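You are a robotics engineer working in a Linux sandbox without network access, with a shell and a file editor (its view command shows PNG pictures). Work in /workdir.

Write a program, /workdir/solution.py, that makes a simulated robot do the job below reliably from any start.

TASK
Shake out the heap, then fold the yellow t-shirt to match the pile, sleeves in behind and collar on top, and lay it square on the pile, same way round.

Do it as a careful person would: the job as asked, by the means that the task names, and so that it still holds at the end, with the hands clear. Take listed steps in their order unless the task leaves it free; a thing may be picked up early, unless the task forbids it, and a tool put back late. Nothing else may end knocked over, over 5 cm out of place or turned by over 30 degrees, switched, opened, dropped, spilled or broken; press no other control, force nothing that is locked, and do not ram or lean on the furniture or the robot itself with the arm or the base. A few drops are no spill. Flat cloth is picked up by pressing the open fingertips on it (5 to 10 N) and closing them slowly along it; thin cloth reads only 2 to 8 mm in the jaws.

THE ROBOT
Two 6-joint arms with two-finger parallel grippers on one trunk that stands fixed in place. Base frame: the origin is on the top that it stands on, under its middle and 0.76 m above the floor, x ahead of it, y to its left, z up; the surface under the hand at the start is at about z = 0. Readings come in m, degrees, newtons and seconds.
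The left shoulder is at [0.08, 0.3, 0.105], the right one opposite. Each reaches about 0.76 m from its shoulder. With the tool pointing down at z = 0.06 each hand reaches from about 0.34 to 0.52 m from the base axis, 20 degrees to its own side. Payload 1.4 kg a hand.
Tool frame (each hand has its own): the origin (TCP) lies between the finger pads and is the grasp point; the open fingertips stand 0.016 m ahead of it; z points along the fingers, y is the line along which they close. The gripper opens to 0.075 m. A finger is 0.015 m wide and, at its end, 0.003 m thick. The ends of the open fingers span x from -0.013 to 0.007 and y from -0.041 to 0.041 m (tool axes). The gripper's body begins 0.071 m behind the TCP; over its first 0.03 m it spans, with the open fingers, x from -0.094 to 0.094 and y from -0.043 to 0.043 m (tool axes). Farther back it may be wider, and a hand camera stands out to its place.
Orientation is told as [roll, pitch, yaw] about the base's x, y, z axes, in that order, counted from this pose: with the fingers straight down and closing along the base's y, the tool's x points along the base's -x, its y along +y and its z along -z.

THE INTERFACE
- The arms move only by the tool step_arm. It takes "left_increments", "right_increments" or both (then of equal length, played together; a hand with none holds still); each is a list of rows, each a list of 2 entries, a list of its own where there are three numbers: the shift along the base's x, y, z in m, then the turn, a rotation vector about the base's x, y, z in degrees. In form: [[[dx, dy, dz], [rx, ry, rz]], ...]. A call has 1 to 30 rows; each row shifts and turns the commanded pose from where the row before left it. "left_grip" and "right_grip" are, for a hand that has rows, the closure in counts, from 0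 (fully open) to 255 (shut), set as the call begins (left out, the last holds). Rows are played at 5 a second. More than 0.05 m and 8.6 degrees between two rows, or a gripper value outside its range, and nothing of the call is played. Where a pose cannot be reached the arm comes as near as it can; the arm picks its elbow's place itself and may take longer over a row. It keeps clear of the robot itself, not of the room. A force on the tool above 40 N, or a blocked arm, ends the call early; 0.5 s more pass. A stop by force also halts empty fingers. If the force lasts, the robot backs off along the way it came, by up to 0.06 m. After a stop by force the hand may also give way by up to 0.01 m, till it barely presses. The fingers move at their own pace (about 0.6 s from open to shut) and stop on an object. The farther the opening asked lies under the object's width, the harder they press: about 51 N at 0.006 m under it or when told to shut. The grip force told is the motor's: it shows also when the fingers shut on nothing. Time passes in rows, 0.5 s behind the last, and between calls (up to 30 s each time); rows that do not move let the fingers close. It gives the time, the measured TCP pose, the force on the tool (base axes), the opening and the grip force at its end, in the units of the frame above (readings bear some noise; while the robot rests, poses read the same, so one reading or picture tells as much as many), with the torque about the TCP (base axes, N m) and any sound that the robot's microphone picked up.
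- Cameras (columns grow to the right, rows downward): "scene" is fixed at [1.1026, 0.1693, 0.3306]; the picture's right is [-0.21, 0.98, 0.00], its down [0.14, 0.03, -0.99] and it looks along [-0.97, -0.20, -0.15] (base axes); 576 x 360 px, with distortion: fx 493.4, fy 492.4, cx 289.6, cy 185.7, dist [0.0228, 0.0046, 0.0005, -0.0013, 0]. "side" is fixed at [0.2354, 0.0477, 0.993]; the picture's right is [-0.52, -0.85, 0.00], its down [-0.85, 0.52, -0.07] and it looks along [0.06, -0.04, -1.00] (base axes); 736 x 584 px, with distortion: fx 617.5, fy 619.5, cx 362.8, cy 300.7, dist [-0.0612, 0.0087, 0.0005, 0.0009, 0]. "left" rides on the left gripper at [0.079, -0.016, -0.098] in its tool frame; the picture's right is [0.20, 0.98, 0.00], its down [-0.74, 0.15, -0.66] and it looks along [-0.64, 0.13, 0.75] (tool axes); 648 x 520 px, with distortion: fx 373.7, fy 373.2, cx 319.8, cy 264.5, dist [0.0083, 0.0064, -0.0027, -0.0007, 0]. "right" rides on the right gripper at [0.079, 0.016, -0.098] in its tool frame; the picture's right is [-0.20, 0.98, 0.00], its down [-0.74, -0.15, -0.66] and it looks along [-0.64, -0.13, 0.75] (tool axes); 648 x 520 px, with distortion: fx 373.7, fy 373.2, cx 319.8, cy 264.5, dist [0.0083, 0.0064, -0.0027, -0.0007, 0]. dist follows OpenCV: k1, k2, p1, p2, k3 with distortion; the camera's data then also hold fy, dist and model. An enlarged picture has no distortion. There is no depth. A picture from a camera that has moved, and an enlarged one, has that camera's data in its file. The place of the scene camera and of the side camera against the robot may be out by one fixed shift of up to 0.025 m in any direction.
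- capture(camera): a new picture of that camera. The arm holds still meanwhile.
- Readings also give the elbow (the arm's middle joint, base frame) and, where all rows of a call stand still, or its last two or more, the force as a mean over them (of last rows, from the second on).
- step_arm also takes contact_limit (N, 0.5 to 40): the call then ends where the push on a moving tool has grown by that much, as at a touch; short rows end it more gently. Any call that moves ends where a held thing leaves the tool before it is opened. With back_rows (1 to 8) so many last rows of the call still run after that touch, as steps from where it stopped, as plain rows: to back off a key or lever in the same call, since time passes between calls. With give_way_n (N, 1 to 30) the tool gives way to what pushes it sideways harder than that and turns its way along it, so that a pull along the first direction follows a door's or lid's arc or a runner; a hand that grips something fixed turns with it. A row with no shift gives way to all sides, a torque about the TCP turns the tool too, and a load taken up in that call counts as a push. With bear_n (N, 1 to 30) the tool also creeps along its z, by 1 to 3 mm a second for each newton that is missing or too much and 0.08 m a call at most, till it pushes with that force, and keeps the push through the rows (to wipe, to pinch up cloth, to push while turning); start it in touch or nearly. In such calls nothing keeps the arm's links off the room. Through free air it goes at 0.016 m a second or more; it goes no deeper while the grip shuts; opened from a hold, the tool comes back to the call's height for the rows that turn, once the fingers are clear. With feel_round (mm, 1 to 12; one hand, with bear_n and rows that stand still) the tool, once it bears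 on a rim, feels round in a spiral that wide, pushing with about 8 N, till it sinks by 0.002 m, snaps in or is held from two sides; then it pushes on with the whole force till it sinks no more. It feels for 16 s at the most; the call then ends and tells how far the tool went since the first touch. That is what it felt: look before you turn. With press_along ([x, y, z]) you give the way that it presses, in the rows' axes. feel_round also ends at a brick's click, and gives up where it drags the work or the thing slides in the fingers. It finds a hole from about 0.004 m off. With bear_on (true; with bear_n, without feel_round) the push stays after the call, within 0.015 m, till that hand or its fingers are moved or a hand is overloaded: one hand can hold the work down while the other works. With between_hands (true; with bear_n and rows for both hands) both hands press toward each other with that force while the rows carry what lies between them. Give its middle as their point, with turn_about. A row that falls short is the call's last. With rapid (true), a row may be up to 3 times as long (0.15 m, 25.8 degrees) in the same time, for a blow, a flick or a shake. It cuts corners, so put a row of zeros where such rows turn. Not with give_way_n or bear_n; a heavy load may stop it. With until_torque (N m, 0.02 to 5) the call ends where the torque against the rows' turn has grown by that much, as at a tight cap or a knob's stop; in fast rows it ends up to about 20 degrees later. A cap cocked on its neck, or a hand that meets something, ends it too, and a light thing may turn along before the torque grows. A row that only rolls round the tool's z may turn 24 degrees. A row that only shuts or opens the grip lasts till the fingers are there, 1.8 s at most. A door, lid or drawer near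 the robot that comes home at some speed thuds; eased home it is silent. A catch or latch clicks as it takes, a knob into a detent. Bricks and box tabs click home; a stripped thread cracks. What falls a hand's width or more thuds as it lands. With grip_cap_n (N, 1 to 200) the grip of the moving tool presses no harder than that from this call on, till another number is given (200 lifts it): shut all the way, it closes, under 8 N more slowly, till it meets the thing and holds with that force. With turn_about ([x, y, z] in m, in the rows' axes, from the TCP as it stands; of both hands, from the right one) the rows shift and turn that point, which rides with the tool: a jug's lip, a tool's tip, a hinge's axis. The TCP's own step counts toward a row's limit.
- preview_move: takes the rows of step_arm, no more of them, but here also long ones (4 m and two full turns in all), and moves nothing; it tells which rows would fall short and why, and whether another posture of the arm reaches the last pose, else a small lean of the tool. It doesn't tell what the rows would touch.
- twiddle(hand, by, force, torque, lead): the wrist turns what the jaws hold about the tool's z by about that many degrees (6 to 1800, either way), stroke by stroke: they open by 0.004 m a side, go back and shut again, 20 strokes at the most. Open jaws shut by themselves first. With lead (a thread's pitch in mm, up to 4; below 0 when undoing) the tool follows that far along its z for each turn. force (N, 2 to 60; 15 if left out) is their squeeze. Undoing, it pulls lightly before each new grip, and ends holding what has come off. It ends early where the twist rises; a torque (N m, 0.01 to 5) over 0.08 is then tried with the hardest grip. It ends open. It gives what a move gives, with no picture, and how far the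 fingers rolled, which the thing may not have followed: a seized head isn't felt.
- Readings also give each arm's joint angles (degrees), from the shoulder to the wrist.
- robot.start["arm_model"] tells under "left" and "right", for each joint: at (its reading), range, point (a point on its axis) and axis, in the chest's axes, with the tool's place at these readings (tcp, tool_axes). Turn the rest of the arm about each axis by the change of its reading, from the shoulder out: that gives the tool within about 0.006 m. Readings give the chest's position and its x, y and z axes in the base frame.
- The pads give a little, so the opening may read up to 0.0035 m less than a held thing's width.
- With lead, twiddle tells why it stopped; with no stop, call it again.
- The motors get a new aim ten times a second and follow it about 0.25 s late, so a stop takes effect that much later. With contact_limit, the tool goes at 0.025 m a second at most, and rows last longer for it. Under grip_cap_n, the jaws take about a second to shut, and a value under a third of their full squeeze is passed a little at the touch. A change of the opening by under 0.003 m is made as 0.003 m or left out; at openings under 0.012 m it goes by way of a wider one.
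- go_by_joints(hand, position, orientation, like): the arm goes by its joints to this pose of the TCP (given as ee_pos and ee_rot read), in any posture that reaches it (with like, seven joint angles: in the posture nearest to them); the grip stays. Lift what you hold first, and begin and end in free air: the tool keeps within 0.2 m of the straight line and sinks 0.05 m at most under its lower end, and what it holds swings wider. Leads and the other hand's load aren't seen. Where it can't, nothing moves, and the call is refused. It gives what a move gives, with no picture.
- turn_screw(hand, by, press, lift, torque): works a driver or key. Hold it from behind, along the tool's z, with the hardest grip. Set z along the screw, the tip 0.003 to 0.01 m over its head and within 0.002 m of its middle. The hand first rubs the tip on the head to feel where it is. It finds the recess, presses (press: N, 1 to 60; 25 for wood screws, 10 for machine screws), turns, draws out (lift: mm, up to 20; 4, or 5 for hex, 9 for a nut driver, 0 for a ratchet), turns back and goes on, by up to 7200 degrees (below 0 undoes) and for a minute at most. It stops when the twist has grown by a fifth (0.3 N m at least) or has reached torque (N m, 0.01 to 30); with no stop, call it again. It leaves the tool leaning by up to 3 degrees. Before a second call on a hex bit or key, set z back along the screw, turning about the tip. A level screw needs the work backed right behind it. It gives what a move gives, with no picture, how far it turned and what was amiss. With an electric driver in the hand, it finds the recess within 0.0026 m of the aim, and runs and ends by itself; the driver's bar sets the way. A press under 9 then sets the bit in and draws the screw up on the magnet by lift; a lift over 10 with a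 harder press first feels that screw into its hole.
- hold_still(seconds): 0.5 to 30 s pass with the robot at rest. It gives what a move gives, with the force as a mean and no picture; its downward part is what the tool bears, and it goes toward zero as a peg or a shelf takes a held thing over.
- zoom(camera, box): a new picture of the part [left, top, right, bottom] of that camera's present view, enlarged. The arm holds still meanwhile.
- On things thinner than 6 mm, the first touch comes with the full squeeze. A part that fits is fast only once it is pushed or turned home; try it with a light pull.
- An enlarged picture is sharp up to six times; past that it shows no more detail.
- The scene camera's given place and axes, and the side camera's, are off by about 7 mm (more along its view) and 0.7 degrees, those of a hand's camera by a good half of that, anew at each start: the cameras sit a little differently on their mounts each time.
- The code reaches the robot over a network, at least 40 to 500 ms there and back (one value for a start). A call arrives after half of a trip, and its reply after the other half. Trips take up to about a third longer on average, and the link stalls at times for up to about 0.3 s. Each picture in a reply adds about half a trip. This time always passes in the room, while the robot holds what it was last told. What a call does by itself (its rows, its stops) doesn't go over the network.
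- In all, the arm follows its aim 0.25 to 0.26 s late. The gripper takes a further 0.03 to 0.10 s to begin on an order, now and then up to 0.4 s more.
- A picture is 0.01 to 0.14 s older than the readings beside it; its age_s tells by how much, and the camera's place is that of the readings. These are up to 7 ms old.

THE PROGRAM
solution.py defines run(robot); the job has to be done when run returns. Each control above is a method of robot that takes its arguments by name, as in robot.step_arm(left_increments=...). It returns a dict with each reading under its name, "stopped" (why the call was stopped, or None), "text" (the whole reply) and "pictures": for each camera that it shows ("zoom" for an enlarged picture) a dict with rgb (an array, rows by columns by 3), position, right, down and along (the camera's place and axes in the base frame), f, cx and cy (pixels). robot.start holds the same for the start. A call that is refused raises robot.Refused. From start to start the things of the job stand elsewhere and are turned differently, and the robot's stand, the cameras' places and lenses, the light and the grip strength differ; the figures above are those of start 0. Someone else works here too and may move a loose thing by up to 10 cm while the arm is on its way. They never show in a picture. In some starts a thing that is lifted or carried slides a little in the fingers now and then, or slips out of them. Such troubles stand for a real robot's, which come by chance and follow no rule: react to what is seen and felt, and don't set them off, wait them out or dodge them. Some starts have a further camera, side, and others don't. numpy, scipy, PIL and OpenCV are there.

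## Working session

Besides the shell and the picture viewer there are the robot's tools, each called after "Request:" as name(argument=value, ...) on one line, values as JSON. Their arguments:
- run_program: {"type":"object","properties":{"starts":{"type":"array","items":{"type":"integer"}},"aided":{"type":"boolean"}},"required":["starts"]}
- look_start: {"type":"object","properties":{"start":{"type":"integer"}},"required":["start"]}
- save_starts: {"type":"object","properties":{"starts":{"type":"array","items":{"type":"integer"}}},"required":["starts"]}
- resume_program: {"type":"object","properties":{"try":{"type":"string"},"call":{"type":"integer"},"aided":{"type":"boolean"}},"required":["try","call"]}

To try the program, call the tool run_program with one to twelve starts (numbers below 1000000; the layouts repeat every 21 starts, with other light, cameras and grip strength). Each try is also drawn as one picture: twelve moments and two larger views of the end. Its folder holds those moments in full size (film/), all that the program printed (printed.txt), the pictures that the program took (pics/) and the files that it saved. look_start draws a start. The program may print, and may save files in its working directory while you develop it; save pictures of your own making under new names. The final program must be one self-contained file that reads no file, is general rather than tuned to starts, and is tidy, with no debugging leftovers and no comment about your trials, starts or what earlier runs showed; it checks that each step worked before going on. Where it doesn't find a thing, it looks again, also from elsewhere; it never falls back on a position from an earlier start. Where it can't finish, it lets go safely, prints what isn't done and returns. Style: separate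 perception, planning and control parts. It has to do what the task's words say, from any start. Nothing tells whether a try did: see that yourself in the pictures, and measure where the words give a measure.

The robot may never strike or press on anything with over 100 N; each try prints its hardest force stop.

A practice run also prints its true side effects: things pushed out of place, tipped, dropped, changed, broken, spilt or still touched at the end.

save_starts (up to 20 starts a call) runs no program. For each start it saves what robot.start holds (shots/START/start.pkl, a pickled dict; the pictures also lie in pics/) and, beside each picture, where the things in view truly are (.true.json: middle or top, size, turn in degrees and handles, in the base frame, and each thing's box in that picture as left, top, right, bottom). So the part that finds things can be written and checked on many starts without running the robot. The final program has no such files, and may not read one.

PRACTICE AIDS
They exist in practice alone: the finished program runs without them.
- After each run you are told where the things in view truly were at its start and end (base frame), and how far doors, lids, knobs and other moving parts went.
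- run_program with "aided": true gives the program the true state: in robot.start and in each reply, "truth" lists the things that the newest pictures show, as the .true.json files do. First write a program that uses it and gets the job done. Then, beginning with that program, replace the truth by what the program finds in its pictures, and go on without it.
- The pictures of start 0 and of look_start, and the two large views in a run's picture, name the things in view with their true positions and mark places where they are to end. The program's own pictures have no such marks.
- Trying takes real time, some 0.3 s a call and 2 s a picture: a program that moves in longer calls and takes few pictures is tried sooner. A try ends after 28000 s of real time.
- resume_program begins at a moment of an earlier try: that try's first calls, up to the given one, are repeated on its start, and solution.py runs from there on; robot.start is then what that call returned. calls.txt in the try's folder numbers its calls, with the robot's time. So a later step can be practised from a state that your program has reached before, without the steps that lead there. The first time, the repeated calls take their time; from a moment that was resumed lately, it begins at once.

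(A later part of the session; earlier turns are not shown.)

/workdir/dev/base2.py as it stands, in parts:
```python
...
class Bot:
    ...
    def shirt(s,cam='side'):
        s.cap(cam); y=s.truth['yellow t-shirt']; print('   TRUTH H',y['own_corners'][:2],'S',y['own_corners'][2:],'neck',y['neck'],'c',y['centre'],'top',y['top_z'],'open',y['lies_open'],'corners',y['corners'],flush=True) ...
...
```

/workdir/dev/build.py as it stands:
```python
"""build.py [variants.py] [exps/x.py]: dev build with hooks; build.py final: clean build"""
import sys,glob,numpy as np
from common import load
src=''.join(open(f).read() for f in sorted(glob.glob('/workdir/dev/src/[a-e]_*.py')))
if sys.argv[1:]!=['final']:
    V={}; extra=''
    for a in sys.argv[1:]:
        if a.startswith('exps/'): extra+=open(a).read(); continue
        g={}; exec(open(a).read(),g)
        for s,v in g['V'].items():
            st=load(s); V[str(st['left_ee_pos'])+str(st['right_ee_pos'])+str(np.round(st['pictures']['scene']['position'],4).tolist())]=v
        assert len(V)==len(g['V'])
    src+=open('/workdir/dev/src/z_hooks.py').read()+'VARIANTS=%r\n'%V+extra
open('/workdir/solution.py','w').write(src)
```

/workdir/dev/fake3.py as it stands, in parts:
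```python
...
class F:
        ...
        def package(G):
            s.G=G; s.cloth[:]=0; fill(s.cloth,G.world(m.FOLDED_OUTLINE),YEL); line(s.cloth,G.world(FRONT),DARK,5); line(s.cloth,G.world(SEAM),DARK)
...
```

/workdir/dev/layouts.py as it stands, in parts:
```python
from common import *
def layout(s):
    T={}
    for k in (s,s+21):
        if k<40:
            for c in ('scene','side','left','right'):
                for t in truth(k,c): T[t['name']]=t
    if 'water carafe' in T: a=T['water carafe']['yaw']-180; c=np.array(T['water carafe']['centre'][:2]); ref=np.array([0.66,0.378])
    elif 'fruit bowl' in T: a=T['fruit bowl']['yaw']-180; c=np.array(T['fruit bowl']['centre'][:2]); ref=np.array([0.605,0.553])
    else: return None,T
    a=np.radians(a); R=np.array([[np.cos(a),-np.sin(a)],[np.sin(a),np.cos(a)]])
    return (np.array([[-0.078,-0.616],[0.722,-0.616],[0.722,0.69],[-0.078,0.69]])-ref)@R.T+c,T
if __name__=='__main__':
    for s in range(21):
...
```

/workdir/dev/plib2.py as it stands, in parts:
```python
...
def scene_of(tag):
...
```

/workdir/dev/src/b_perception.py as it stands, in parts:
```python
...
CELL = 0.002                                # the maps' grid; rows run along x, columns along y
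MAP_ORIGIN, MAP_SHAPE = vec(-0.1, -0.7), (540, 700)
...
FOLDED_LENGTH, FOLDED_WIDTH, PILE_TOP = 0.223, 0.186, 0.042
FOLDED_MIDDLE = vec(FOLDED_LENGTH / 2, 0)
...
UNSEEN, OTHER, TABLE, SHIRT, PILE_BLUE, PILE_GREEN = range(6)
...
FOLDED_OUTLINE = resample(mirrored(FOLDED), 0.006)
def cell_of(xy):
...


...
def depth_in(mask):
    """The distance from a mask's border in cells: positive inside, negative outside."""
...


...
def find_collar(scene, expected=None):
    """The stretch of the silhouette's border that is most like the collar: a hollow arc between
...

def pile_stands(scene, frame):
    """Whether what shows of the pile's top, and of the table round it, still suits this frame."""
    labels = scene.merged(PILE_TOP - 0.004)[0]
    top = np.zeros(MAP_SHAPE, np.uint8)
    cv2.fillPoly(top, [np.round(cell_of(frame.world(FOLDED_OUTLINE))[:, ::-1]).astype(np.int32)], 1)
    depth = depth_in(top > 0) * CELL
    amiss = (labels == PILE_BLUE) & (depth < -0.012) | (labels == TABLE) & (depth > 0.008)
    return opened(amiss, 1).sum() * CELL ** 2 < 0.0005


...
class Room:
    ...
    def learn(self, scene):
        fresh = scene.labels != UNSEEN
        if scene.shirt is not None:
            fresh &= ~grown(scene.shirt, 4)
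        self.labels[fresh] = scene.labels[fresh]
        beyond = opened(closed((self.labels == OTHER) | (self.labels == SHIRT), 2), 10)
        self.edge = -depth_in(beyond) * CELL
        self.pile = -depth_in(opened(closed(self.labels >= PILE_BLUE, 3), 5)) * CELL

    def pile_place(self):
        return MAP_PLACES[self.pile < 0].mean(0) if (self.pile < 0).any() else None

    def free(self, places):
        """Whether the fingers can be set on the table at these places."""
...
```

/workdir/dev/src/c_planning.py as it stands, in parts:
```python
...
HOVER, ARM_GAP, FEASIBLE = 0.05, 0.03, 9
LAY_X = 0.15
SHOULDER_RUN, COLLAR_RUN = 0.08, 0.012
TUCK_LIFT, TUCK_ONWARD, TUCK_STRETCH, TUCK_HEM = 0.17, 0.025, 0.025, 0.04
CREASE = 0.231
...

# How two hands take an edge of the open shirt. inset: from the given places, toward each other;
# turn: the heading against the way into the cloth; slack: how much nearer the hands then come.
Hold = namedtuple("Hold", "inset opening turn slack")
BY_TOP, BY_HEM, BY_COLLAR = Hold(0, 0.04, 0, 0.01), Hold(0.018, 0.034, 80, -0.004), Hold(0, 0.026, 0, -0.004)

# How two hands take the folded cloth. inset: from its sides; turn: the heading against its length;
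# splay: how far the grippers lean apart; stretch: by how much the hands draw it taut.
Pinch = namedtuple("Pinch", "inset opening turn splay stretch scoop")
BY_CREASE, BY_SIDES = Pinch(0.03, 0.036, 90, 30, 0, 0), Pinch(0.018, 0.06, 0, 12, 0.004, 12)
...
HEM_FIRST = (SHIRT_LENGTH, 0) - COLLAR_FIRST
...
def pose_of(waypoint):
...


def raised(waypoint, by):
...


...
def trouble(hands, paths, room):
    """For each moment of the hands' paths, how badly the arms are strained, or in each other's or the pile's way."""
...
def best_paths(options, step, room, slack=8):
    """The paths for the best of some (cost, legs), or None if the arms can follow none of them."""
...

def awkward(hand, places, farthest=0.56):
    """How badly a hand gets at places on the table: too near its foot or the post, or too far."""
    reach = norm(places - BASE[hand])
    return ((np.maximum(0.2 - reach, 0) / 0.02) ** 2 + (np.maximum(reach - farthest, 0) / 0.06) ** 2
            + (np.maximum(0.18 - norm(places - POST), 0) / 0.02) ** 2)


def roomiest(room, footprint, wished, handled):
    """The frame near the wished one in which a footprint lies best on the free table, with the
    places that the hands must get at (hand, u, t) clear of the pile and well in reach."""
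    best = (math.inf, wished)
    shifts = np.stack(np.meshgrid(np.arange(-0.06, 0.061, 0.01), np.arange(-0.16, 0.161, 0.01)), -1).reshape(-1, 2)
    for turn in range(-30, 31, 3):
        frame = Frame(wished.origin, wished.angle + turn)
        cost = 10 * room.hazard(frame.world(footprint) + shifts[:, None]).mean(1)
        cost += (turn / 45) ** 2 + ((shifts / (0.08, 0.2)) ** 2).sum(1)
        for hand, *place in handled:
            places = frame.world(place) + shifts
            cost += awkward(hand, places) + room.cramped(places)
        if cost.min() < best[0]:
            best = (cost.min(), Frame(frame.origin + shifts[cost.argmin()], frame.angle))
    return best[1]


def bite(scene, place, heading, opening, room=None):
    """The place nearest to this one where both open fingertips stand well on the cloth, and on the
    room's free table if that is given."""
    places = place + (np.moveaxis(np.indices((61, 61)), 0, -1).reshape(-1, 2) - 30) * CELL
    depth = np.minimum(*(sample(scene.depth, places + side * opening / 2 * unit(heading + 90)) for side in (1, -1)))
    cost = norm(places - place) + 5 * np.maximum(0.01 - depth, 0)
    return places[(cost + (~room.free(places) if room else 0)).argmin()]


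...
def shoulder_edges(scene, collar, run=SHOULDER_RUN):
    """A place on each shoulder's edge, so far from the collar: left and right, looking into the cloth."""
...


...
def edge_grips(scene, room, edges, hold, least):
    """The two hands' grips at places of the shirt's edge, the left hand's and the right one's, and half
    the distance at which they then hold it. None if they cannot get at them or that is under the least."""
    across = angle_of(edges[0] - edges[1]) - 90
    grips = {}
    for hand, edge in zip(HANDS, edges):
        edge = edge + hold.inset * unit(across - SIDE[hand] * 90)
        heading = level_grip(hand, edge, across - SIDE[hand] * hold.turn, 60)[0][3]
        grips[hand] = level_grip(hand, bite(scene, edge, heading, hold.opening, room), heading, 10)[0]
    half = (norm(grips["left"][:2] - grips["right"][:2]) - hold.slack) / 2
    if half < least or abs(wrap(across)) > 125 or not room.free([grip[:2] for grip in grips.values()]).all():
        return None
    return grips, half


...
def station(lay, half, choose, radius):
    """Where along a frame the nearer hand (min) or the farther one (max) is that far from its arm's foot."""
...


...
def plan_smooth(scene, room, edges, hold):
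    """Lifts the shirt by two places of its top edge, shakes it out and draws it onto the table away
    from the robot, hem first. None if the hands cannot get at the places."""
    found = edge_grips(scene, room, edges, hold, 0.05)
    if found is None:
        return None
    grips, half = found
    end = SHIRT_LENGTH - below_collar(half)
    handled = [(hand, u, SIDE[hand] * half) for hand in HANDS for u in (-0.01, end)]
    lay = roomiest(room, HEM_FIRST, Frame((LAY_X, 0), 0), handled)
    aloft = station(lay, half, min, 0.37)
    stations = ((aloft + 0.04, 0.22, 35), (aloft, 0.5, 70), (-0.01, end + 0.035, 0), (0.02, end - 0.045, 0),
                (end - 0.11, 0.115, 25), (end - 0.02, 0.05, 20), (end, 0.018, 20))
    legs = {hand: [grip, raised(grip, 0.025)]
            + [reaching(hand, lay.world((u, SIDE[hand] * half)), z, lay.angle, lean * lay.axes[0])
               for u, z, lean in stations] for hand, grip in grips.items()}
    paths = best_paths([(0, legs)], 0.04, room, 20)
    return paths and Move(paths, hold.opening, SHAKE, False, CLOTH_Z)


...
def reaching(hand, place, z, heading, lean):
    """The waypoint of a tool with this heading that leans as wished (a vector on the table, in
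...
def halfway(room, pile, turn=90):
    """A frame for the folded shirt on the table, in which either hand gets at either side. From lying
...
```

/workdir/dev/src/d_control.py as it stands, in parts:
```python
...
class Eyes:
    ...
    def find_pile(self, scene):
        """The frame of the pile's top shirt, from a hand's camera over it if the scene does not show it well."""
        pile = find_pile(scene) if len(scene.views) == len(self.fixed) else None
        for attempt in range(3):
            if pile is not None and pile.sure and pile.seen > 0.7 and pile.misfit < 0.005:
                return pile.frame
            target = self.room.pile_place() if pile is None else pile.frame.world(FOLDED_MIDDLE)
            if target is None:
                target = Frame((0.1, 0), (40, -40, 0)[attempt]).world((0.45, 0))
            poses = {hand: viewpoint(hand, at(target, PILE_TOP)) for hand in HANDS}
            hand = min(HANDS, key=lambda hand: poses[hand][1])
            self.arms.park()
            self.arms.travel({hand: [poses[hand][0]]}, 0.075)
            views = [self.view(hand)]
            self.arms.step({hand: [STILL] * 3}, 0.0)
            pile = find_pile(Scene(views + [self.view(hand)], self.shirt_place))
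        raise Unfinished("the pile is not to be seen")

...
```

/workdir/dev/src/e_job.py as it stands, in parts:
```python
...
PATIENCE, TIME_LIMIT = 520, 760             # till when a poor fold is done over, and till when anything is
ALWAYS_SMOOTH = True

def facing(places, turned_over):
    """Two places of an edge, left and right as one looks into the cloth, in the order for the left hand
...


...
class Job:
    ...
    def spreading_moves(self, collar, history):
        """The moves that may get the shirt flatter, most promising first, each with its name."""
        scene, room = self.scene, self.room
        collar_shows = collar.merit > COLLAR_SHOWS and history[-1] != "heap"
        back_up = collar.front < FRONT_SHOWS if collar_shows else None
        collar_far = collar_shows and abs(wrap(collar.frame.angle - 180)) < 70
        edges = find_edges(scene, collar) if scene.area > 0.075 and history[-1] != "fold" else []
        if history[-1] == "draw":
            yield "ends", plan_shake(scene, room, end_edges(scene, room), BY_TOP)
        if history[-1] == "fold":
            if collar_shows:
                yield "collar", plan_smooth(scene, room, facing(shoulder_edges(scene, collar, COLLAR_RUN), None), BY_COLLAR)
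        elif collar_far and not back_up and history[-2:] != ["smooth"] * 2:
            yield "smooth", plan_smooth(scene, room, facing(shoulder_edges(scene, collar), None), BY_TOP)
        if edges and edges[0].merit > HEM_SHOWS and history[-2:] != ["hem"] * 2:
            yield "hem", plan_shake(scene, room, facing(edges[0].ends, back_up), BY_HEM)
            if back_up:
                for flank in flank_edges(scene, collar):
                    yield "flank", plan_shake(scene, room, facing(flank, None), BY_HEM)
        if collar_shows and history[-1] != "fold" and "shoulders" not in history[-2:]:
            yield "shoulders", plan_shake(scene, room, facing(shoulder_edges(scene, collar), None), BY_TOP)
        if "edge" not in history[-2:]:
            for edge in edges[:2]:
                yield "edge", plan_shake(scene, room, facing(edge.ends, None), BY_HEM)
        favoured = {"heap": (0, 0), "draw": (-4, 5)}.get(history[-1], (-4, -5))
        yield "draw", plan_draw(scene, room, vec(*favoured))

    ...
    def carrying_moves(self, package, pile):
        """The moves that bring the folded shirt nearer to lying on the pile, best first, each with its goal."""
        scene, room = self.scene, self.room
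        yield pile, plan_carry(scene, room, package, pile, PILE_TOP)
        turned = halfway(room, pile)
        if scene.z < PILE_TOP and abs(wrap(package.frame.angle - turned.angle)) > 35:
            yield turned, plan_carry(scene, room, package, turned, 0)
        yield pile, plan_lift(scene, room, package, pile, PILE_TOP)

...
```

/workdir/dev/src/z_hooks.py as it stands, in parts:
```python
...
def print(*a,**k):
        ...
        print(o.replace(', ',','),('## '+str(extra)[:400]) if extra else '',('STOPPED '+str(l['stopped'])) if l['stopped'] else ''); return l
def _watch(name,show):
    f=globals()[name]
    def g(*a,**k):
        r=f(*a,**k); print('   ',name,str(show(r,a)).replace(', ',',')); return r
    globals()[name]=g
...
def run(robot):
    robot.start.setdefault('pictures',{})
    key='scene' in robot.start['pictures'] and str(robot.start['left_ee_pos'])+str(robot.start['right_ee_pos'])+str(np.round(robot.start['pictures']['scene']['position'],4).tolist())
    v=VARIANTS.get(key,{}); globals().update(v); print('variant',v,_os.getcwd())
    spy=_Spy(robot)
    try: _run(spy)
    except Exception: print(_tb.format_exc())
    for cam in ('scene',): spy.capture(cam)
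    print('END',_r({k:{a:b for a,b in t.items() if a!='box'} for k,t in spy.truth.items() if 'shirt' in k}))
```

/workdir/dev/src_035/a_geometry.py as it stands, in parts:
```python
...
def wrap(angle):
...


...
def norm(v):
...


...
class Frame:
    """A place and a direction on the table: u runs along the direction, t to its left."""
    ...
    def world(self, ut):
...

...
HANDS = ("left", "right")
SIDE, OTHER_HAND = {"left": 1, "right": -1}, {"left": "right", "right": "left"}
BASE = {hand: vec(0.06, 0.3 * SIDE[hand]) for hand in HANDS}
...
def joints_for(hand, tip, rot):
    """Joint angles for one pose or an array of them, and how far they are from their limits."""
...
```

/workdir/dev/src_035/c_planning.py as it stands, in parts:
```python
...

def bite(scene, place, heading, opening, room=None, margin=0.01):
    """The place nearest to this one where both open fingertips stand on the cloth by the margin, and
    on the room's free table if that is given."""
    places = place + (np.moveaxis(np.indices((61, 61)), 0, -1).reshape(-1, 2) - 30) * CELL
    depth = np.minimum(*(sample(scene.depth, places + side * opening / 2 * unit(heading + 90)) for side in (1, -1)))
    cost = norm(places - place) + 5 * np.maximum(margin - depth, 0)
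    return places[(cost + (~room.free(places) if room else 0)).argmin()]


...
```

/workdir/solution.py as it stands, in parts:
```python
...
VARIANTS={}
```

```bash
cd /workdir/dev; grep -h -B2 "none smooth" ../runs/fk_start{0,2}/log.txt | cut -c1-200; cat > t19.py <<'E'
from plib2 import *
np.set_printoptions(precision=2,suppress=True,linewidth=170)
m.print=lambda *a,**k:None
orig=m.suited
def spy(legs,step,room,slack=8):
    p,e=orig(legs,step,room,slack); spy.last=(legs,p,e); return p,e
m.suited=spy
for tag in sys.argv[1].split(','):
    sc,room=scene_of(tag); c=m.find_collar(sc); spy.last=None
    hold,run=(m.BY_COLLAR,m.COLLAR_RUN) if 'collar' in sys.argv else (m.BY_TOP,m.SHOULDER_RUN)
    mv=m.plan_smooth(sc,room,m.facing(m.shoulder_edges(sc,c,run),None),hold)
    if not spy.last: print(tag,'no grips'); continue
    legs,p,e=spy.last; P=np.array(list(p.values())); T=m.trouble(m.HANDS,P,room)
    print(tag,'effort %.1f'%e,'n',P.shape[1],'worst',T.argmax(),P[:,T.argmax()].ravel(),'near',legs['left'][4][:2],legs['right'][4][:2],'end',P[:,-3,:2].ravel())
    if 'v' in sys.argv:
        for i in range(P.shape[1]): print(i,P[0,i],P[1,i],'%.1f'%T[i],*[m.joints_for(h,*m.pose_of(P[k,i]))[0].round(0) for k,h in enumerate(m.HANDS)])
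E
python3 t19.py 029/2:48 v | cut -c1-220
```

```text
    roomiest ([0.14,0.0],-15.0)
    suited (['left','right'],611.2068)
    none smooth   cpu 11.2 None
--
    roomiest ([0.15,0.0],-3.0)
    suited (['left','right'],385.7202)
    none smooth   cpu 2.5 None
029/2:48 effort 334.0 n 50 worst 29 [  0.15   0.1    0.45   9.86  22.88 -59.39   0.13  -0.11   0.45 -12.18  16.23  58.61] near [0.15 0.1 ] [ 0.13 -0.11] end [ 0.57  0.07  0.55 -0.14]
0 [ 0.54  0.07  0.13 -5.06 26.72 -3.89] [ 0.52 -0.15  0.13 -5.23 16.22  6.28] 0.0 [-26.  49.  32.  73.   5. -19.] [17. 46. 35. 82. -0. 21.]
1 [ 0.54  0.07  0.05 -4.72 21.31 -1.62] [ 0.52 -0.15  0.05 -4.57 11.49  5.32] 0.0 [-26.  52.  44.  64.   6. -20.] [17. 47. 52. 69.  1. 21.]
2 [ 0.54  0.07  0.   -4.48 18.02 -0.01] [ 0.52 -0.15  0.   -4.49  6.27  0.07] 0.0 [-26.  57.  45.  61.   7. -21.] [18. 57. 44. 73. -2. 22.]
3 [ 0.54  0.07  0.03 -4.54 18.97 -0.4 ] [ 0.52 -0.15  0.03 -4.52  7.6   0.68] 0.3 [-26.  56.  42.  64.   6. -20.] [18. 55. 42. 76. -2. 22.]
4 [ 0.52  0.07  0.06 -4.23 20.84 -0.  ] [ 0.5  -0.14  0.06 -4.23 10.84  0.  ] 0.0 [-27.  48.  49.  64.   8. -22.] [19. 47. 50. 73. -4. 23.]
5 [ 0.51  0.08  0.09 -3.99 23.67 -0.  ] [ 0.49 -0.14  0.09 -3.99 15.67  0.  ] 0.0 [-28.  40.  56.  63.  10. -23.] [21. 37. 59. 70. -7. 24.]
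6 [ 0.49  0.08  0.12 -3.74 26.5  -0.  ] [ 0.47 -0.14  0.12 -3.74 20.5   0.  ] 0.0 [-30.  34.  60.  63.  11. -24.] [23. 29. 65. 67. -9. 25.]
7 [ 0.47  0.08  0.15 -3.49 29.33 -0.  ] [ 0.46 -0.13  0.15 -3.49 25.33  0.  ] 0.0 [-31.  28.  61.  64.  13. -25.] [ 25.  22.  68.  67. -12.  26.]
8 [ 0.46  0.08  0.19 -3.25 32.17 -0.  ] [ 0.44 -0.13  0.19 -3.25 30.17  0.  ] 0.0 [-33.  23.  61.  66.  15. -26.] [ 28.  17.  70.  67. -15.  27.]
9 [ 0.44  0.08  0.22 -3.   35.   -0.  ] [ 0.43 -0.13  0.22 -3.   35.   -0.  ] 0.0 [-35.  20.  60.  70.  18. -27.] [ 30.  12.  70.  68. -18.  28.]
10 [ 0.44  0.08  0.25  0.67 39.69 -4.18] [ 0.43 -0.13  0.25 -6.74 39.68  4.27] 0.0 [-35.  15.  62.  67.  18. -29.] [ 31.   8.  71.  66. -19.  30.]
11 [ 0.43  0.08  0.28  4.34 44.39 -8.36] [  0.42  -0.13   0.28 -10.48  44.36   8.54] 0.0 [-36.  11.  63.  65.  20. -30.] [ 32.   4.  71.  64. -21.  31.]
12 [  0.43   0.08   0.3    8.01  49.08 -12.54] [  0.42  -0.13   0.3  -14.22  49.05  12.81] 0.0 [-37.   8.  63.  62.  22. -30.] [ 33.   1.  71.  62. -23.  32.]
13 [  0.42   0.08   0.33  11.68  53.78 -16.72] [  0.41  -0.13   0.33 -17.97  53.73  17.08] 0.0 [-39.   5.  63.  60.  24. -30.] [ 35.  -2.  70.  60. -26.  31.]
14 [  0.42   0.08   0.36  15.35  58.47 -20.9 ] [  0.41  -0.13   0.36 -21.71  58.41  21.34] 0.0 [-40.   3.  63.  58.  27. -29.] [ 36.  -4.  69.  59. -29.  31.]
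15 [  0.42   0.08   0.39  19.02  63.16 -25.08] [  0.41  -0.13   0.39 -25.45  63.09  25.61] 0.0 [-42.   1.  62.  55.  30. -27.] [ 38.  -5.  68.  56. -32.  29.]
16 [  0.41   0.08   0.42  22.69  67.86 -29.26] [  0.4   -0.13   0.42 -29.19  67.78  29.88] 0.0 [-44.   0.  60.  53.  33. -24.] [ 41.  -6.  66.  54. -36.  26.]
17 [  0.41   0.08   0.44  26.36  72.55 -33.45] [  0.4   -0.13   0.44 -32.93  72.46  34.15] 0.0 [-45.  -0.  58.  51.  36. -21.] [ 43.  -6.  63.  52. -39.  22.]
18 [  0.4    0.08   0.47  30.03  77.24 -37.63] [  0.39  -0.13   0.47 -36.67  77.14  38.42] 0.0 [-47.  -0.  54.  48.  38. -16.] [ 45.  -6.  60.  50. -41.  17.]
19 [  0.4    0.08   0.5   33.7   81.94 -41.81] [  0.39  -0.13   0.5  -40.42  81.82  42.69] 0.0 [-49.   1.  50.  47.  40. -10.] [ 46.  -5.  55.  48. -44.  11.]
20 [  0.37   0.08   0.49  31.24  75.95 -43.36] [  0.36  -0.13   0.49 -37.59  75.27  44.28] 0.0 [-49.   0.  46.  57.  35. -17.] [ 47.  -5.  50.  59. -38.  19.]
21 [  0.35   0.08   0.49  28.79  69.96 -44.92] [  0.34  -0.12   0.49 -34.77  68.71  45.87] 0.0 [-49.  -1.  42.  65.  30. -23.] [ 47.  -5.  45.  68. -32.  25.]
22 [  0.32   0.09   0.48  26.33  63.96 -46.47] [  0.31  -0.12   0.48 -31.94  62.15  47.47] 0.0 [-49.  -2.  39.  72.  24. -28.] [ 46.  -6.  40.  76. -26.  30.]
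23 [  0.3    0.09   0.48  23.88  57.97 -48.03] [  0.29  -0.12   0.48 -29.11  55.6   49.06] 0.0 [-48.  -3.  37.  78.  18. -32.] [ 45.  -6.  37.  82. -18.  35.]
24 [  0.27   0.09   0.47  21.42  51.98 -49.59] [  0.26  -0.12   0.47 -26.17  49.6   51.53] 0.0 [-47.  -4.  36.  82.  11. -36.] [42. -9. 39. 84. -9. 38.]
25 [  0.25   0.09   0.47  18.94  46.27 -51.65] [  0.24  -0.12   0.47 -23.4   43.6   54.32] 0.6 [-46.  -7.  39.  84.   4. -39.] [ 39. -13.  43.  85.   1.  40.]
26 [  0.22   0.09   0.46  16.53  40.64 -53.98] [  0.21  -0.12   0.46 -20.91  37.33  56.73] 2.7 [-43. -11.  43.  84.  -4. -41.] [ 35. -16.  47.  86.  11.  42.]
27 [  0.2    0.09   0.46  14.25  34.81 -56.03] [  0.19  -0.12   0.46 -18.68  30.95  58.74] 7.2 [-42. -15.  48.  85. -12. -44.] [ 32. -20.  51.  86.  19.  45.]
28 [  0.17   0.09   0.45  12.05  28.87 -57.82] [  0.16  -0.12   0.45 -18.25  18.74  56.32] 149.7 [-40. -18.  52.  85. -18. -47.] [ 33. -16.  45.  96.  22.  53.]
29 [  0.15   0.1    0.45   9.86  22.88 -59.39] [  0.13  -0.11   0.45 -12.18  16.23  58.61] 10612.3 [-40. -22.  57.  86. -24. -50.] [ 30. -21.  52.  95.  32.  50.]
30 [  0.15   0.09   0.43   8.46  22.74 -54.3 ] [  0.14  -0.11   0.43 -13.93  15.55  53.42] 126.7 [-41. -21.  58.  87. -21. -49.] [ 36. -21.  55.  95.  23.  53.]
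31 [  0.16   0.09   0.41   6.82  22.58 -48.93] [  0.15  -0.11   0.41 -11.78  18.73  50.23] 86.2 [-43. -19.  60.  89. -17. -47.] [ 37. -23.  61.  92.  20.  50.]
32 [  0.17   0.09   0.39   4.98  22.34 -43.32] [ 0.16 -0.12  0.39 -9.91 18.74 44.11] 136.4 [-44. -18.  61.  90. -14. -46.] [ 40. -21.  62.  94.  16.  49.]
33 [  0.18   0.09   0.37   3.01  22.   -37.47] [ 0.16 -0.12  0.37 -7.89 18.61 37.67] 195.0 [-46. -16.  62.  92. -10. -45.] [ 42. -19.  63.  96.  11.  48.]
34 [  0.2    0.09   0.34   2.2   21.83 -32.14] [ 0.19 -0.12  0.34 -7.08 18.97 31.96] 134.6 [-43. -13.  66.  90.  -9. -42.] [ 39. -16.  67.  94.  10.  44.]
35 [  0.23   0.09   0.32   1.42  21.45 -27.28] [ 0.22 -0.12  0.32 -6.35 19.07 26.95] 66.5 [-40. -10.  69.  88.  -7. -39.] [ 36. -13.  70.  91.   8.  40.]
36 [  0.26   0.09   0.29   0.71  20.92 -22.72] [ 0.25 -0.12  0.29 -5.71 18.98 22.35] 19.2 [-38.  -6.  71.  85.  -5. -36.] [ 34. -10.  74.  88.   6.  38.]
37 [  0.29   0.09   0.27   0.12  20.96 -18.95] [ 0.28 -0.12  0.27 -5.18 18.73 17.98] 1.1 [-37.  -2.  73.  82.  -3. -34.] [32. -6. 76. 85.  3. 35.]
38 [  0.32   0.09   0.24  -0.4   21.63 -15.79] [ 0.3  -0.12  0.24 -4.79 19.35 14.6 ] 0.0 [-36.   1.  75.  77.  -1. -32.] [31. -3. 79. 80.  1. 33.]
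39 [  0.34   0.08   0.22  -0.92  22.31 -12.63] [ 0.33 -0.12  0.22 -4.43 20.48 11.68] 0.0 [-34.   5.  77.  73.   1. -31.] [30.  0. 81. 75. -1. 32.]
40 [ 0.37  0.08  0.19 -1.44 22.98 -9.47] [ 0.36 -0.13  0.19 -4.08 21.61  8.76] 0.0 [-34.  10.  77.  69.   4. -29.] [29.  4. 83. 70. -4. 30.]
41 [ 0.4   0.08  0.17 -1.96 23.65 -6.32] [ 0.39 -0.13  0.17 -3.72 22.74  5.84] 0.0 [-33.  15.  76.  65.   6. -28.] [28.  8. 84. 65. -7. 29.]
42 [ 0.43  0.08  0.14 -2.48 24.33 -3.16] [ 0.42 -0.13  0.14 -3.36 23.87  2.92] 0.0 [-32.  21.  74.  62.   9. -27.] [27. 13. 84. 61. -9. 28.]
43 [ 0.46  0.08  0.12 -3.   25.   -0.  ] [ 0.45 -0.13  0.12 -3.   25.   -0.  ] 0.0 [-32.  27.  71.  60.  12. -26.] [ 26.  19.  82.  57. -12.  27.]
44 [ 0.49  0.08  0.09 -2.89 24.57 -0.53] [ 0.47 -0.13  0.09 -3.   23.33  0.  ] 0.0 [-29.  33.  66.  58.  10. -24.] [ 24.  27.  76.  56. -10.  25.]
45 [ 0.52  0.08  0.07 -2.78 24.14 -1.06] [ 0.5  -0.13  0.07 -3.   21.67  0.  ] 0.0 [-28.  41.  59.  58.   9. -23.] [22. 35. 68. 57. -9. 23.]
46 [ 0.55  0.07  0.05 -2.67 23.71 -1.59] [ 0.53 -0.14  0.05 -3.   20.    0.  ] 0.0 [-26.  50.  48.  60.   8. -21.] [20. 45. 56. 61. -8. 22.]
47 [ 0.57  0.07  0.02 -2.69 23.79 -1.57] [ 0.55 -0.14  0.02 -3.   20.    0.  ] 0.0 [-25.  56.  44.  57.   7. -21.] [19. 50. 53. 58. -7. 21.]
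48 [ 0.57  0.07  0.06 -2.8  25.24 -2.17] [ 0.55 -0.14  0.06 -3.   20.03  0.01] 0.0 [-25.  55.  37.  64.   7. -20.] [19. 52. 42. 68. -7. 21.]
49 [ 0.57  0.07  0.13 -4.99 32.62 -7.37] [ 0.55 -0.14  0.13 -2.59 25.38  2.11] 0.0 [-24.  44.  43.  59.   3. -16.] [19. 48. 33. 74. -7. 20.]
```

```bash
cd /workdir/dev; cat > ed.py <<'E'
def sub(f,a,b,n=1):
    s=open('/workdir/dev/src/'+f).read(); assert s.count(a)>=1,(f,a); assert n==0 or s.count(a)==n,(f,a,s.count(a)); open('/workdir/dev/src/'+f,'w').write(s.replace(a,b))
def cut(f,a,b,new):
    s=open('/workdir/dev/src/'+f).read(); i=s.index(a); j=s.index(b,i) if b else len(s); open('/workdir/dev/src/'+f,'w').write(s[:i]+new+s[j:])
G,P,C,D,J,Z='a_geometry.py','b_perception.py','c_planning.py','d_control.py','e_job.py','z_hooks.py'
E
python3 - <<'E'
from ed import *
cut(C,"    handled = [(hand, u, SIDE[hand] * half) for hand in HANDS for u in (-0.01, end)]","    paths = best_paths([(0, legs)], 0.04, room, 20)",'''    handled = [(hand, u, SIDE[hand] * half) for hand in HANDS for u in (-0.07, end)]
    lay = roomiest(room, HEM_FIRST, Frame((LAY_X, 0), 0), handled)
    aloft = station(lay, half, min, 0.37)
    stations = ((aloft + 0.04, 0.22, 35), (aloft, 0.5, 70), (0.01, end + 0.035, 25), (0.02, end - 0.045, 25),
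                (end - 0.11, 0.125, 25), (end - 0.02, 0.055, 20), (end, 0.028, 20))
    legs = {hand: [grip, raised(grip, 0.025)]
            + [reaching(hand, lay.world((u, SIDE[hand] * half)), z, lay.angle, lean * lay.axes[0])
               for u, z, lean in stations] for hand, grip in grips.items()}
''')
E
python3 build.py; time python3 t19.py 029/2:48,029/26:56,029/3:44,029/12:47,029/34:61,029/39:58,023/22:44,023/36:48,023/21:44 | cut -c1-220;  python3 t19.py 029/2:91,029/26:83,029/3:110,029/26:96,029/39:93,029/19:76 collar | cut -c1-220
```

```text
029/2:48 effort 0.3 n 47 worst 46 [ 0.59  0.1   0.14  0.2  33.35 -6.55  0.59 -0.1   0.14 -0.13 33.56  5.87] near [0.19 0.1 ] [ 0.19 -0.1 ] end [ 0.59  0.1   0.59 -0.1 ]
029/26:56 effort 0.2 n 47 worst 0 [ 0.54  0.09  0.13 -4.19 24.19 -3.72  0.53 -0.12  0.13 -3.57 19.88  3.79] near [0.19 0.1 ] [ 0.19 -0.1 ] end [ 0.59  0.1   0.59 -0.1 ]
029/3:44 effort 325.5 n 54 worst 32 [  0.21   0.04   0.45  14.18  51.09 -51.89   0.17  -0.12   0.45 -33.08  36.98  58.19] near [0.21 0.04] [ 0.17 -0.12] end [ 0.61 -0.05  0.57 -0.21]
029/12:47 effort 1217.2 n 48 worst 24 [  0.27   0.01   0.46  -4.25  77.11 -47.82   0.22  -0.16   0.46 -36.63  42.62  52.43] near [0.21 0.03] [ 0.15 -0.14] end [ 0.59 -0.1   0.54 -0.26]
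029/34:61 effort 1846.8 n 49 worst 23 [  0.29   0.01   0.47  -5.73  76.26 -41.07   0.24  -0.17   0.47 -37.49  45.02  54.42] near [0.2  0.04] [ 0.14 -0.14] end [ 0.58 -0.09  0.53 -0.27]
029/39:58 effort 31.9 n 47 worst 25 [  0.2    0.07   0.45  15.2   48.1  -48.24   0.18  -0.12   0.45 -25.47  41.55  45.77] near [0.2  0.07] [ 0.18 -0.12] end [ 0.6   0.03  0.58 -0.16]
023/22:44 effort 1187.5 n 49 worst 25 [  0.27   0.     0.47  -0.48  74.02 -51.03   0.22  -0.15   0.47 -40.85  42.77  57.09] near [0.2  0.02] [ 0.15 -0.13] end [ 0.59 -0.1   0.55 -0.26]
023/36:48 effort 0.5 n 47 worst 46 [ 0.59  0.1   0.14  0.17 33.62 -6.82  0.59 -0.1   0.14 -0.14 33.88  6.06] near [0.19 0.1 ] [ 0.19 -0.1 ] end [ 0.59  0.1   0.59 -0.1 ]
023/21:44 effort 753.3 n 49 worst 26 [  0.23   0.03   0.46  17.84  53.15 -54.85   0.2   -0.13   0.46 -34.39  42.05  56.35] near [0.2  0.04] [ 0.16 -0.12] end [ 0.6  -0.04  0.56 -0.21]
029/2:91 effort 2.3 n 49 worst 2 [  0.57   0.02   0.   -26.33  41.5   -0.17   0.56  -0.09   0.     0.88  20.32   0.23] near [0.2  0.05] [ 0.2  -0.07] end [ 0.62  0.05  0.62 -0.07]
029/26:83 effort 2.8 n 48 worst 2 [  0.54   0.02   0.   -23.17  42.2   -0.21   0.53  -0.09   0.     0.81  15.46   0.22] near [0.2  0.06] [ 0.2  -0.06] end [ 0.62  0.06  0.62 -0.06]
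029/3:110 effort 3.8 n 50 worst 2 [  0.53   0.02   0.   -27.02  41.86  -0.15   0.52  -0.08   0.     5.74  15.06   0.19] near [0.21 0.01] [ 0.19 -0.09] end [ 0.63 -0.06  0.61 -0.16]
029/26:96 effort 1.9 n 45 worst 2 [  0.39   0.04   0.     2.36   1.92  -0.09   0.39  -0.07   0.   -28.63 -21.91   0.16] near [0.2  0.06] [ 0.2  -0.06] end [ 0.62  0.06  0.62 -0.06]
029/39:93 effort 2.2 n 47 worst 2 [  0.39   0.04   0.    27.66 -22.58  -0.28   0.39  -0.07   0.    -5.77   1.82   0.1 ] near [0.2  0.04] [ 0.2  -0.08] end [ 0.63  0.01  0.62 -0.1 ]
029/19:76 effort 4.0 n 49 worst 2 [  0.55  -0.06   0.   -43.42  41.96  -0.13   0.52  -0.15   0.    -3.22  17.87   0.25] near [0.2  0.04] [ 0.2  -0.06] end [ 0.62  0.04  0.62 -0.06]
real	0m17.036s
user	0m21.151s
sys	0m0.811s
```

```bash
cd /workdir/dev; python3 - <<'E'
from ed import *
sub(C,'''def awkward(hand, places, farthest=0.56):
    """How badly a hand gets at places on the table: too near its foot or the post, or too far."""
    reach = norm(places - BASE[hand])
    return ((np.maximum(0.2 - reach, 0) / 0.02) ** 2 + (np.maximum(reach - farthest, 0) / 0.06) ** 2''','''def awkward(hand, places, nearest):
    """How badly a hand gets at places on the table: too near its foot or the post, or too far."""
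    reach = norm(places - BASE[hand])
    return ((np.maximum(nearest - reach, 0) / 0.02) ** 2 + (np.maximum(reach - 0.56, 0) / 0.06) ** 2''')
sub(C,"def roomiest(room, footprint, wished, handled):","def roomiest(room, footprint, wished, handled, nearest=0.2):")
sub(C,"awkward(hand, places) +","awkward(hand, places, nearest) +")
sub(C,'''for u in (-0.07, end)]
    lay = roomiest(room, HEM_FIRST, Frame((LAY_X, 0), 0), handled)''','''for u in (0.01, end)]
    lay = roomiest(room, HEM_FIRST, Frame((LAY_X + 0.04, 0), 0), handled, 0.26)''')
E
python3 build.py; python3 t19.py 029/2:48,029/3:44,029/12:47,029/34:61,029/39:58,023/22:44,023/21:44,029/16:75 | cut -c1-220
```

```text
029/2:48 effort 0.2 n 46 worst 29 [  0.23   0.1    0.37   3.25  42.47 -26.62   0.23  -0.1    0.37  -3.07  42.95  26.25] near [0.22 0.1 ] [ 0.22 -0.1 ] end [ 0.62  0.1   0.62 -0.1 ]
029/3:44 effort 0.7 n 55 worst 0 [  0.36   0.11   0.13 -76.12  11.85  -3.62   0.18   0.08   0.13 -45.6   -0.03  10.79] near [0.21 0.1 ] [ 0.15 -0.06] end [ 0.59 -0.03  0.54 -0.19]
029/12:47 effort 1.8 n 52 worst 45 [  0.47  -0.03   0.12 -27.01  28.8   -1.74   0.39  -0.19   0.12 -26.84  25.05   0.73] near [0.21 0.1 ] [ 0.13 -0.05] end [ 0.57 -0.08  0.49 -0.24]
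029/34:61 effort 0.2 n 51 worst 19 [  0.51  -0.05   0.5  -31.52  93.42  -3.73   0.42  -0.21   0.5  -78.8   77.83  60.95] near [0.23 0.12] [ 0.13 -0.05] end [ 0.58 -0.09  0.48 -0.25]
029/39:58 effort 0.2 n 48 worst 31 [  0.23   0.11   0.37  -8.6   45.63 -20.71   0.19  -0.08   0.37 -17.    33.47  39.48] near [0.22 0.11] [ 0.18 -0.08] end [ 0.62  0.03  0.57 -0.16]
023/22:44 effort 0.3 n 52 worst 51 [  0.57  -0.09   0.14 -25.08  48.32  -7.57   0.5   -0.23   0.14 -26.99  19.98   0.07] near [0.21 0.1 ] [ 0.13 -0.05] end [ 0.57 -0.09  0.5  -0.23]
023/21:44 effort 2.6 n 51 worst 0 [  0.47   0.04   0.13 -15.    53.98 -16.83   0.42  -0.13   0.13 -16.72  11.07   9.68] near [0.21 0.1 ] [ 0.15 -0.06] end [ 0.59 -0.05  0.53 -0.21]
029/16:75 effort 0.2 n 47 worst 0 [ 0.52  0.09  0.13 -2.57 24.17  1.15  0.52 -0.11  0.13 -2.34 23.46 -1.78] near [0.22 0.11] [ 0.18 -0.07] end [ 0.62  0.    0.57 -0.18]
```

```bash
cd /workdir/dev; python3 - <<'E'
from ed import *
sub(C,"SHOULDER_RUN, COLLAR_RUN = 0.08, 0.012","SHOULDER_RUN, COLLAR_RUN = 0.09, 0.012")
cut(C,"# How two hands take an edge","# How two hands take the folded",'''# How two hands take an edge of the open shirt. inset: from the given places, toward each other;
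# margin: how far within the edge the outer fingertip stands; turn: the heading against the way into
# the cloth; slack: how much nearer the hands then come.
Hold = namedtuple("Hold", "inset opening margin turn slack")
BY_TOP, BY_SHOULDERS = Hold(0, 0.04, 0.01, 0, 0.01), Hold(0, 0.036, 0.01, 0, -0.006)
BY_HEM, BY_COLLAR = Hold(0.018, 0.044, -0.008, 80, -0.004), Hold(0, 0.026, 0.006, 0, -0.004)

''')
sub(C,'''def bite(scene, place, heading, opening, room=None):
    """The place nearest to this one where both open fingertips stand well on the cloth, and on the
    room's free table if that is given."""''','''def bite(scene, place, heading, opening, room=None, margin=0.01):
    """The place nearest to this one where both open fingertips stand on the cloth by the margin, and
    on the room's free table if that is given."""''')
sub(C,"np.maximum(0.01 - depth, 0)","np.maximum(margin - depth, 0)")
sub(C,"bite(scene, edge, heading, hold.opening, room)","bite(scene, edge, heading, hold.opening, room, hold.margin)")
sub(C,"TUCK_STRETCH, TUCK_HEM = 0.17, 0.025, 0.025, 0.04","TUCK_STRETCH, TUCK_HEM = 0.17, 0.025, 0.025, 0.044")
sub(J,'''plan_smooth(scene, room, facing(shoulder_edges(scene, collar), None), BY_TOP)''','''plan_smooth(scene, room, facing(shoulder_edges(scene, collar), None), BY_SHOULDERS)''')
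sub(J,'''        turned = halfway(room, pile)
        if scene.z < PILE_TOP and abs(wrap(package.frame.angle - turned.angle)) > 35:''','''        turned, near = halfway(room, pile), norm(pile.world(FOLDED_MIDDLE)) < BOTH_REACH
        if near and scene.z < PILE_TOP and abs(wrap(package.frame.angle - turned.angle)) > 35:''')
sub(C,"LAY_X = 0.15\n","LAY_X, BOTH_REACH = 0.15, 0.64\n")
sub(J,"ALWAYS_SMOOTH = True","ALWAYS_SMOOTH = False")
sub(P,'''        self.labels[fresh] = scene.labels[fresh]
        beyond''','''        self.labels[fresh] = scene.labels[fresh]
        self._measure()

    def learn_pile(self, frame):
        self.labels[folded_mask(frame)] = PILE_BLUE
        self._measure()

    def _measure(self):
        beyond''')
sub(P,'''def pile_stands(scene, frame):''','''def folded_mask(frame):
    mask = np.zeros(MAP_SHAPE, np.uint8)
    cv2.fillPoly(mask, [np.round(cell_of(frame.world(FOLDED_OUTLINE))[:, ::-1]).astype(np.int32)], 1)
    return mask > 0


def pile_stands(scene, frame):''')
sub(P,'''    top = np.zeros(MAP_SHAPE, np.uint8)
    cv2.fillPoly(top, [np.round(cell_of(frame.world(FOLDED_OUTLINE))[:, ::-1]).astype(np.int32)], 1)
    depth = depth_in(top > 0) * CELL''','''    depth = depth_in(folded_mask(frame)) * CELL''')
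sub(D,'''                return pile.frame
''','''                self.room.learn_pile(pile.frame)
                return pile.frame
''')
sub(Z,"def _watch(name,show):","def _watch(name,show):")
sub(Z,"v=VARIANTS.get(key,{}); globals().update(v);","v=VARIANTS.get(key,{}); globals().update({k:eval(x) if isinstance(x,str) else x for k,x in v.items()});")
E
cat > v36.py <<'E'
H1=dict(BY_HEM='Hold(0.018,0.034,0.01,80,-0.004)'); S=dict(ALWAYS_SMOOTH=True)
V={2:{},4:{**H1,**S},5:S,19:H1,0:{},3:S,12:{},13:{**H1,**S},17:H1,37:{},29:{},35:{**H1,**S}}
E
python3 build.py v36.py; (python3 fake3.py 3 > out/f_a.txt 2>&1 &  python3 fake3.py 35 > out/f_b.txt 2>&1; wait); cat out/f_a.txt out/f_b.txt | cut -c1-330; grep -h "cpu" ../runs/fk_start35/log.txt | cut -c1-60
```

```text
3 t=201 draw shake ([0.13, 0.09], -27) hem ([0.57, -0.08], 168) smooth ([0.61, -0.14], 156) tuck tuck halve([0.55, -0.11], 156) carry([0.33, -0.13], 89) carry([-0.002, -0.0], 0) []
       (0, 1, 'r row 28 [0.3  0.19 0.47] margin 31 jump 27 crowd 0')
35 t=214 draw shake ([0.18, 0.0], 0) hem ([0.6, 0.0], -180) smooth ([0.69, 0.0], -180) hem ([0.6, 0.0], -180) smooth ([0.68, 0.0], -180) tuck tuck halve([0.61, 0.0], -180) drag([0.21, 0.0], -94, [-0.007, -0.012], 7) []
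       (0, 1, 'r row 25 [0.32 0.2  0.47] margin 29 jump 25 crowd 0')
    MOVE draw   cpu 1.0 {'r': [[0.39,0.07,0.0,72.7,25.43,-0.
    MOVE shake   cpu 2.8 {'l': [[0.32,0.17,0.0,0.12,0.0,-0.0
    MOVE shake-hem   cpu 3.2 {'l': [[0.6,0.13,0.0,-63.02,35.
    MOVE smooth   cpu 3.8 {'l': [[0.54,0.13,0.0,-0.31,21.94,
    MOVE shake-hem   cpu 4.0 {'l': [[0.26,0.13,0.0,-80.41,6.
    MOVE smooth   cpu 4.1 {'l': [[0.54,0.13,0.0,-0.81,21.03,
    MOVE tuck   cpu 4.6 {'r': [[0.62,-0.08,0.0,7.16,41.98,0.
    MOVE tuck   cpu 4.2 {'r': [[0.62,0.05,0.0,25.02,45.16,0.
    MOVE halve   cpu 3.5 {'l': [[0.43,0.04,0.0,89.86,-38.97,
    none carry   cpu 0.0 None
    MOVE lift   cpu 0.4 {'l': [[0.39,-0.0,0.0,72.56,-8.71,-5
```

```bash
cd /workdir/dev; grep -E "LOOK|find_collar|find_laid|find_pile|MOVE|find_pack|off_sq|untidi" ../runs/fk_start35/log.txt | cut -c1-170 | sed -n 8,50p; python3 - <<'E'
from ed import *
sub(C,"SHOULDER_RUN, COLLAR_RUN = 0.09, 0.012","SHOULDER_RUN, COLLAR_RUN = 0.08, 0.012")
sub(C,"Frame((LAY_X + 0.04, 0), 0), handled, 0.26)","Frame((LAY_X + 0.02, 0), 0), handled, 0.248)")
E
python3 build.py v36.py; sed -i 's/(m.BY_TOP,m.SHOULDER_RUN)/(m.BY_SHOULDERS,m.SHOULDER_RUN)/' t19.py; python3 t19.py 029/2:48,029/3:44,029/12:47,029/34:61,029/39:58,023/22:44,023/21:44,029/16:75,029/27:47,023/47:43 | cut -c1-220
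```

```text
    find_collar [([0.174,0.001],-0.2),3.2737,0.0]
    MOVE shake-hem   cpu 3.2 {'l': [[0.6,0.13,0.0,-63.02,35.98,0.03],[0.17,0.14,0.01,-92.75,22.61,0.36]],'r': [[0.6,-0.13,0.0,64.81,34.93,-0.11],[0.17,-0.14,0.01,91.93,22
    LOOK 43 views 1 area 0.1424 centre [0.37, 0.001] shift [0.002, -0.004] None
    find_collar [([0.589,0.001],179.5),3.201,0.1333]
    find_laid [([0.589,0.001],179.9),0.4332,[],{1: 0.1115,-1: 0.1117},{1: -0.0741,-1: -0.0746},1.0,0.0]
    MOVE smooth   cpu 3.8 {'l': [[0.54,0.13,0.0,-0.31,21.94,-0.06],[0.64,0.13,0.03,1.29,44.05,-4.36]],'r': [[0.54,-0.12,0.0,-0.03,18.61,-0.07],[0.64,-0.13,0.03,-1.29,44.0
    LOOK 57 views 1 area 0.1463 centre [0.451, 0.001] shift [0.002, -0.004] None
    find_collar [([0.671,-0.008],174.5),1.9878,0.133]
    MOVE shake-hem   cpu 4.0 {'l': [[0.26,0.13,0.0,-80.41,6.35,0.0],[0.17,0.13,0.01,-91.38,19.14,0.54]],'r': [[0.26,-0.13,0.0,80.26,6.34,0.03],[0.17,-0.13,0.01,90.92,18.9
    LOOK 71 views 1 area 0.1424 centre [0.372, 0.001] shift [0.004, -0.004] None
    find_collar [([0.591,0.002],179.2),3.0068,0.1337]
    find_laid [([0.591,0.002],-179.7),0.4325,[],{1: 0.1119,-1: 0.1113},{1: -0.0753,-1: -0.0774},1.0,0.0]
    MOVE smooth   cpu 4.1 {'l': [[0.54,0.13,0.0,-0.81,21.03,-0.04],[0.63,0.13,0.03,1.41,41.01,-7.73]],'r': [[0.54,-0.13,0.0,0.45,23.89,-0.02],[0.63,-0.13,0.03,-1.41,41.01
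    LOOK 85 views 1 area 0.1467 centre [0.444, 0.0] shift [0.004, -0.005] None
    find_collar [([0.666,-0.004],176.4),2.7626,0.1329]
    find_laid [([0.666,-0.004],179.1),0.4436,[],{1: 0.109,-1: 0.1148},{1: -0.08,-1: -0.0769},1.0,0.0]
    MOVE tuck   cpu 4.6 {'r': [[0.62,-0.08,0.0,7.16,41.98,0.2],[0.63,-0.1,0.01,-26.46,32.08,30.73]],'l': [[0.27,-0.07,0.0,4.1,5.87,-0.14],[0.25,-0.09,0.01,2.91,13.69,-21.
    LOOK 96 views 1 area 0.1061 centre [0.44, 0.023] shift [0.002, -0.003] None
    find_collar [([0.665,-0.024],179.6),3.9131,0.1326]
    find_laid [([0.665,-0.022],-179.5),0.4447,[1],{1: -0.005,-1: 0.1102},{1: 0.005,-1: -0.0778},1.0,0.0002]
    MOVE tuck   cpu 4.2 {'r': [[0.62,0.05,0.0,25.02,45.16,0.09],[0.63,0.08,0.01,27.71,51.42,0.45]],'l': [[0.26,0.05,0.0,1.75,10.14,-0.12],[0.25,0.07,0.01,0.52,0.01,-20.03
    LOOK 107 views 1 area 0.0642 centre [0.433, -0.003] shift [-0.003, -0.007] None
    find_collar [([0.656,-0.007],176.4),3.768,0.1337]
    find_laid [([0.656,-0.003],-180.0),0.4423,[1,-1],{1: -0.0045,-1: -0.0045},{1: 0.0076,-1: 0.0096},0.9983,0.0002]
    MOVE halve   cpu 3.5 {'l': [[0.43,0.04,0.0,89.86,-38.97,-0.02],[0.36,0.04,0.02,73.6,-36.41,-24.47]],'r': [[0.43,-0.05,0.0,-89.86,-38.97,-0.02],[0.36,-0.05,0.02,-75.82
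    LOOK 120 views 1 area 0.0376 centre [0.481, -0.001] shift [-0.003, -0.006] None
    find_pile [([0.717,-0.09],79.0),0.9453,0.0008,True]
    find_package [([0.593,-0.001],-179.9),0.2201,0.1821,0.006,0.0008,True]
    untidiness 0.3996
    MOVE lift   cpu 0.4 {'l': [[0.39,-0.0,0.0,72.56,-8.71,-53.09],[0.76,0.11,0.06,24.65,57.92,-39.21]]}
    LOOK 134 views 3 area 0.0347 centre [0.747, 0.017] shift [0.0, -0.007] None
    find_package [([0.742,-0.099],85.7),0.2176,0.1775,0.0074,0.0007,True]
    untidiness 0.4918
    off_square 0.672
029/2:48 effort 0.1 n 44 worst 27 [  0.22   0.11   0.36   3.2   41.68 -27.83   0.22  -0.11   0.36  -2.93  42.79  26.86] near [0.21 0.11] [ 0.21 -0.11] end [ 0.61  0.11  0.61 -0.11]
029/3:44 effort 2.0 n 56 worst 5 [  0.38   0.09   0.06 -66.65   7.69  -4.51   0.23   0.04   0.06 -39.07   8.8    2.43] near [0.2 0.1] [ 0.14 -0.07] end [ 0.58 -0.02  0.53 -0.19]
029/12:47 effort 11.1 n 51 worst 0 [  0.46   0.03   0.13   2.62  71.92 -47.79   0.46  -0.15   0.13  -2.58  45.8   16.71] near [0.21 0.11] [ 0.12 -0.06] end [ 0.57 -0.07  0.48 -0.24]
029/34:61 effort 283.7 n 51 worst 28 [  0.28   0.08   0.46 -18.77  63.28 -18.62   0.17  -0.1    0.46  32.59 -11.72 130.16] near [0.22 0.12] [ 0.12 -0.07] end [ 0.57 -0.09  0.46 -0.27]
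029/39:58 effort 0.3 n 48 worst 31 [  0.24   0.13   0.37 -13.6   46.57 -15.85   0.18  -0.08   0.37 -18.6   30.31  43.17] near [0.23 0.13] [ 0.17 -0.08] end [ 0.61  0.03  0.56 -0.18]
023/22:44 effort 17.6 n 50 worst 1 [  0.46  -0.02   0.05 -18.33  78.07 -15.05   0.42  -0.19   0.05 -16.77   1.54   1.04] near [0.2 0.1] [ 0.12 -0.06] end [ 0.56 -0.09  0.48 -0.25]
023/21:44 effort 1.1 n 49 worst 0 [  0.47   0.04   0.13 -15.52  28.97  -4.64   0.42  -0.14   0.13 -16.21   5.02   3.47] near [0.2 0.1] [ 0.14 -0.07] end [ 0.58 -0.04  0.51 -0.22]
029/16:75 effort 0.3 n 49 worst 32 [  0.23   0.12   0.37 -13.76  46.57 -17.26   0.17  -0.09   0.37 -18.17  30.27  41.85] near [0.22 0.12] [ 0.16 -0.08] end [ 0.6   0.01  0.55 -0.19]
029/27:47 effort 0.2 n 46 worst 0 [ 0.52  0.09  0.13 -0.24 28.83  1.12  0.52 -0.12  0.13  0.49 19.35  1.7 ] near [0.21 0.11] [ 0.21 -0.11] end [ 0.61  0.11  0.61 -0.11]
023/47:43 effort 0.5 n 44 worst 0 [ 0.52  0.12  0.13  0.33 27.45  1.52  0.52 -0.11  0.13  1.57 21.2   1.43] near [0.22 0.12] [ 0.22 -0.12] end [ 0.62  0.12  0.62 -0.12]
```

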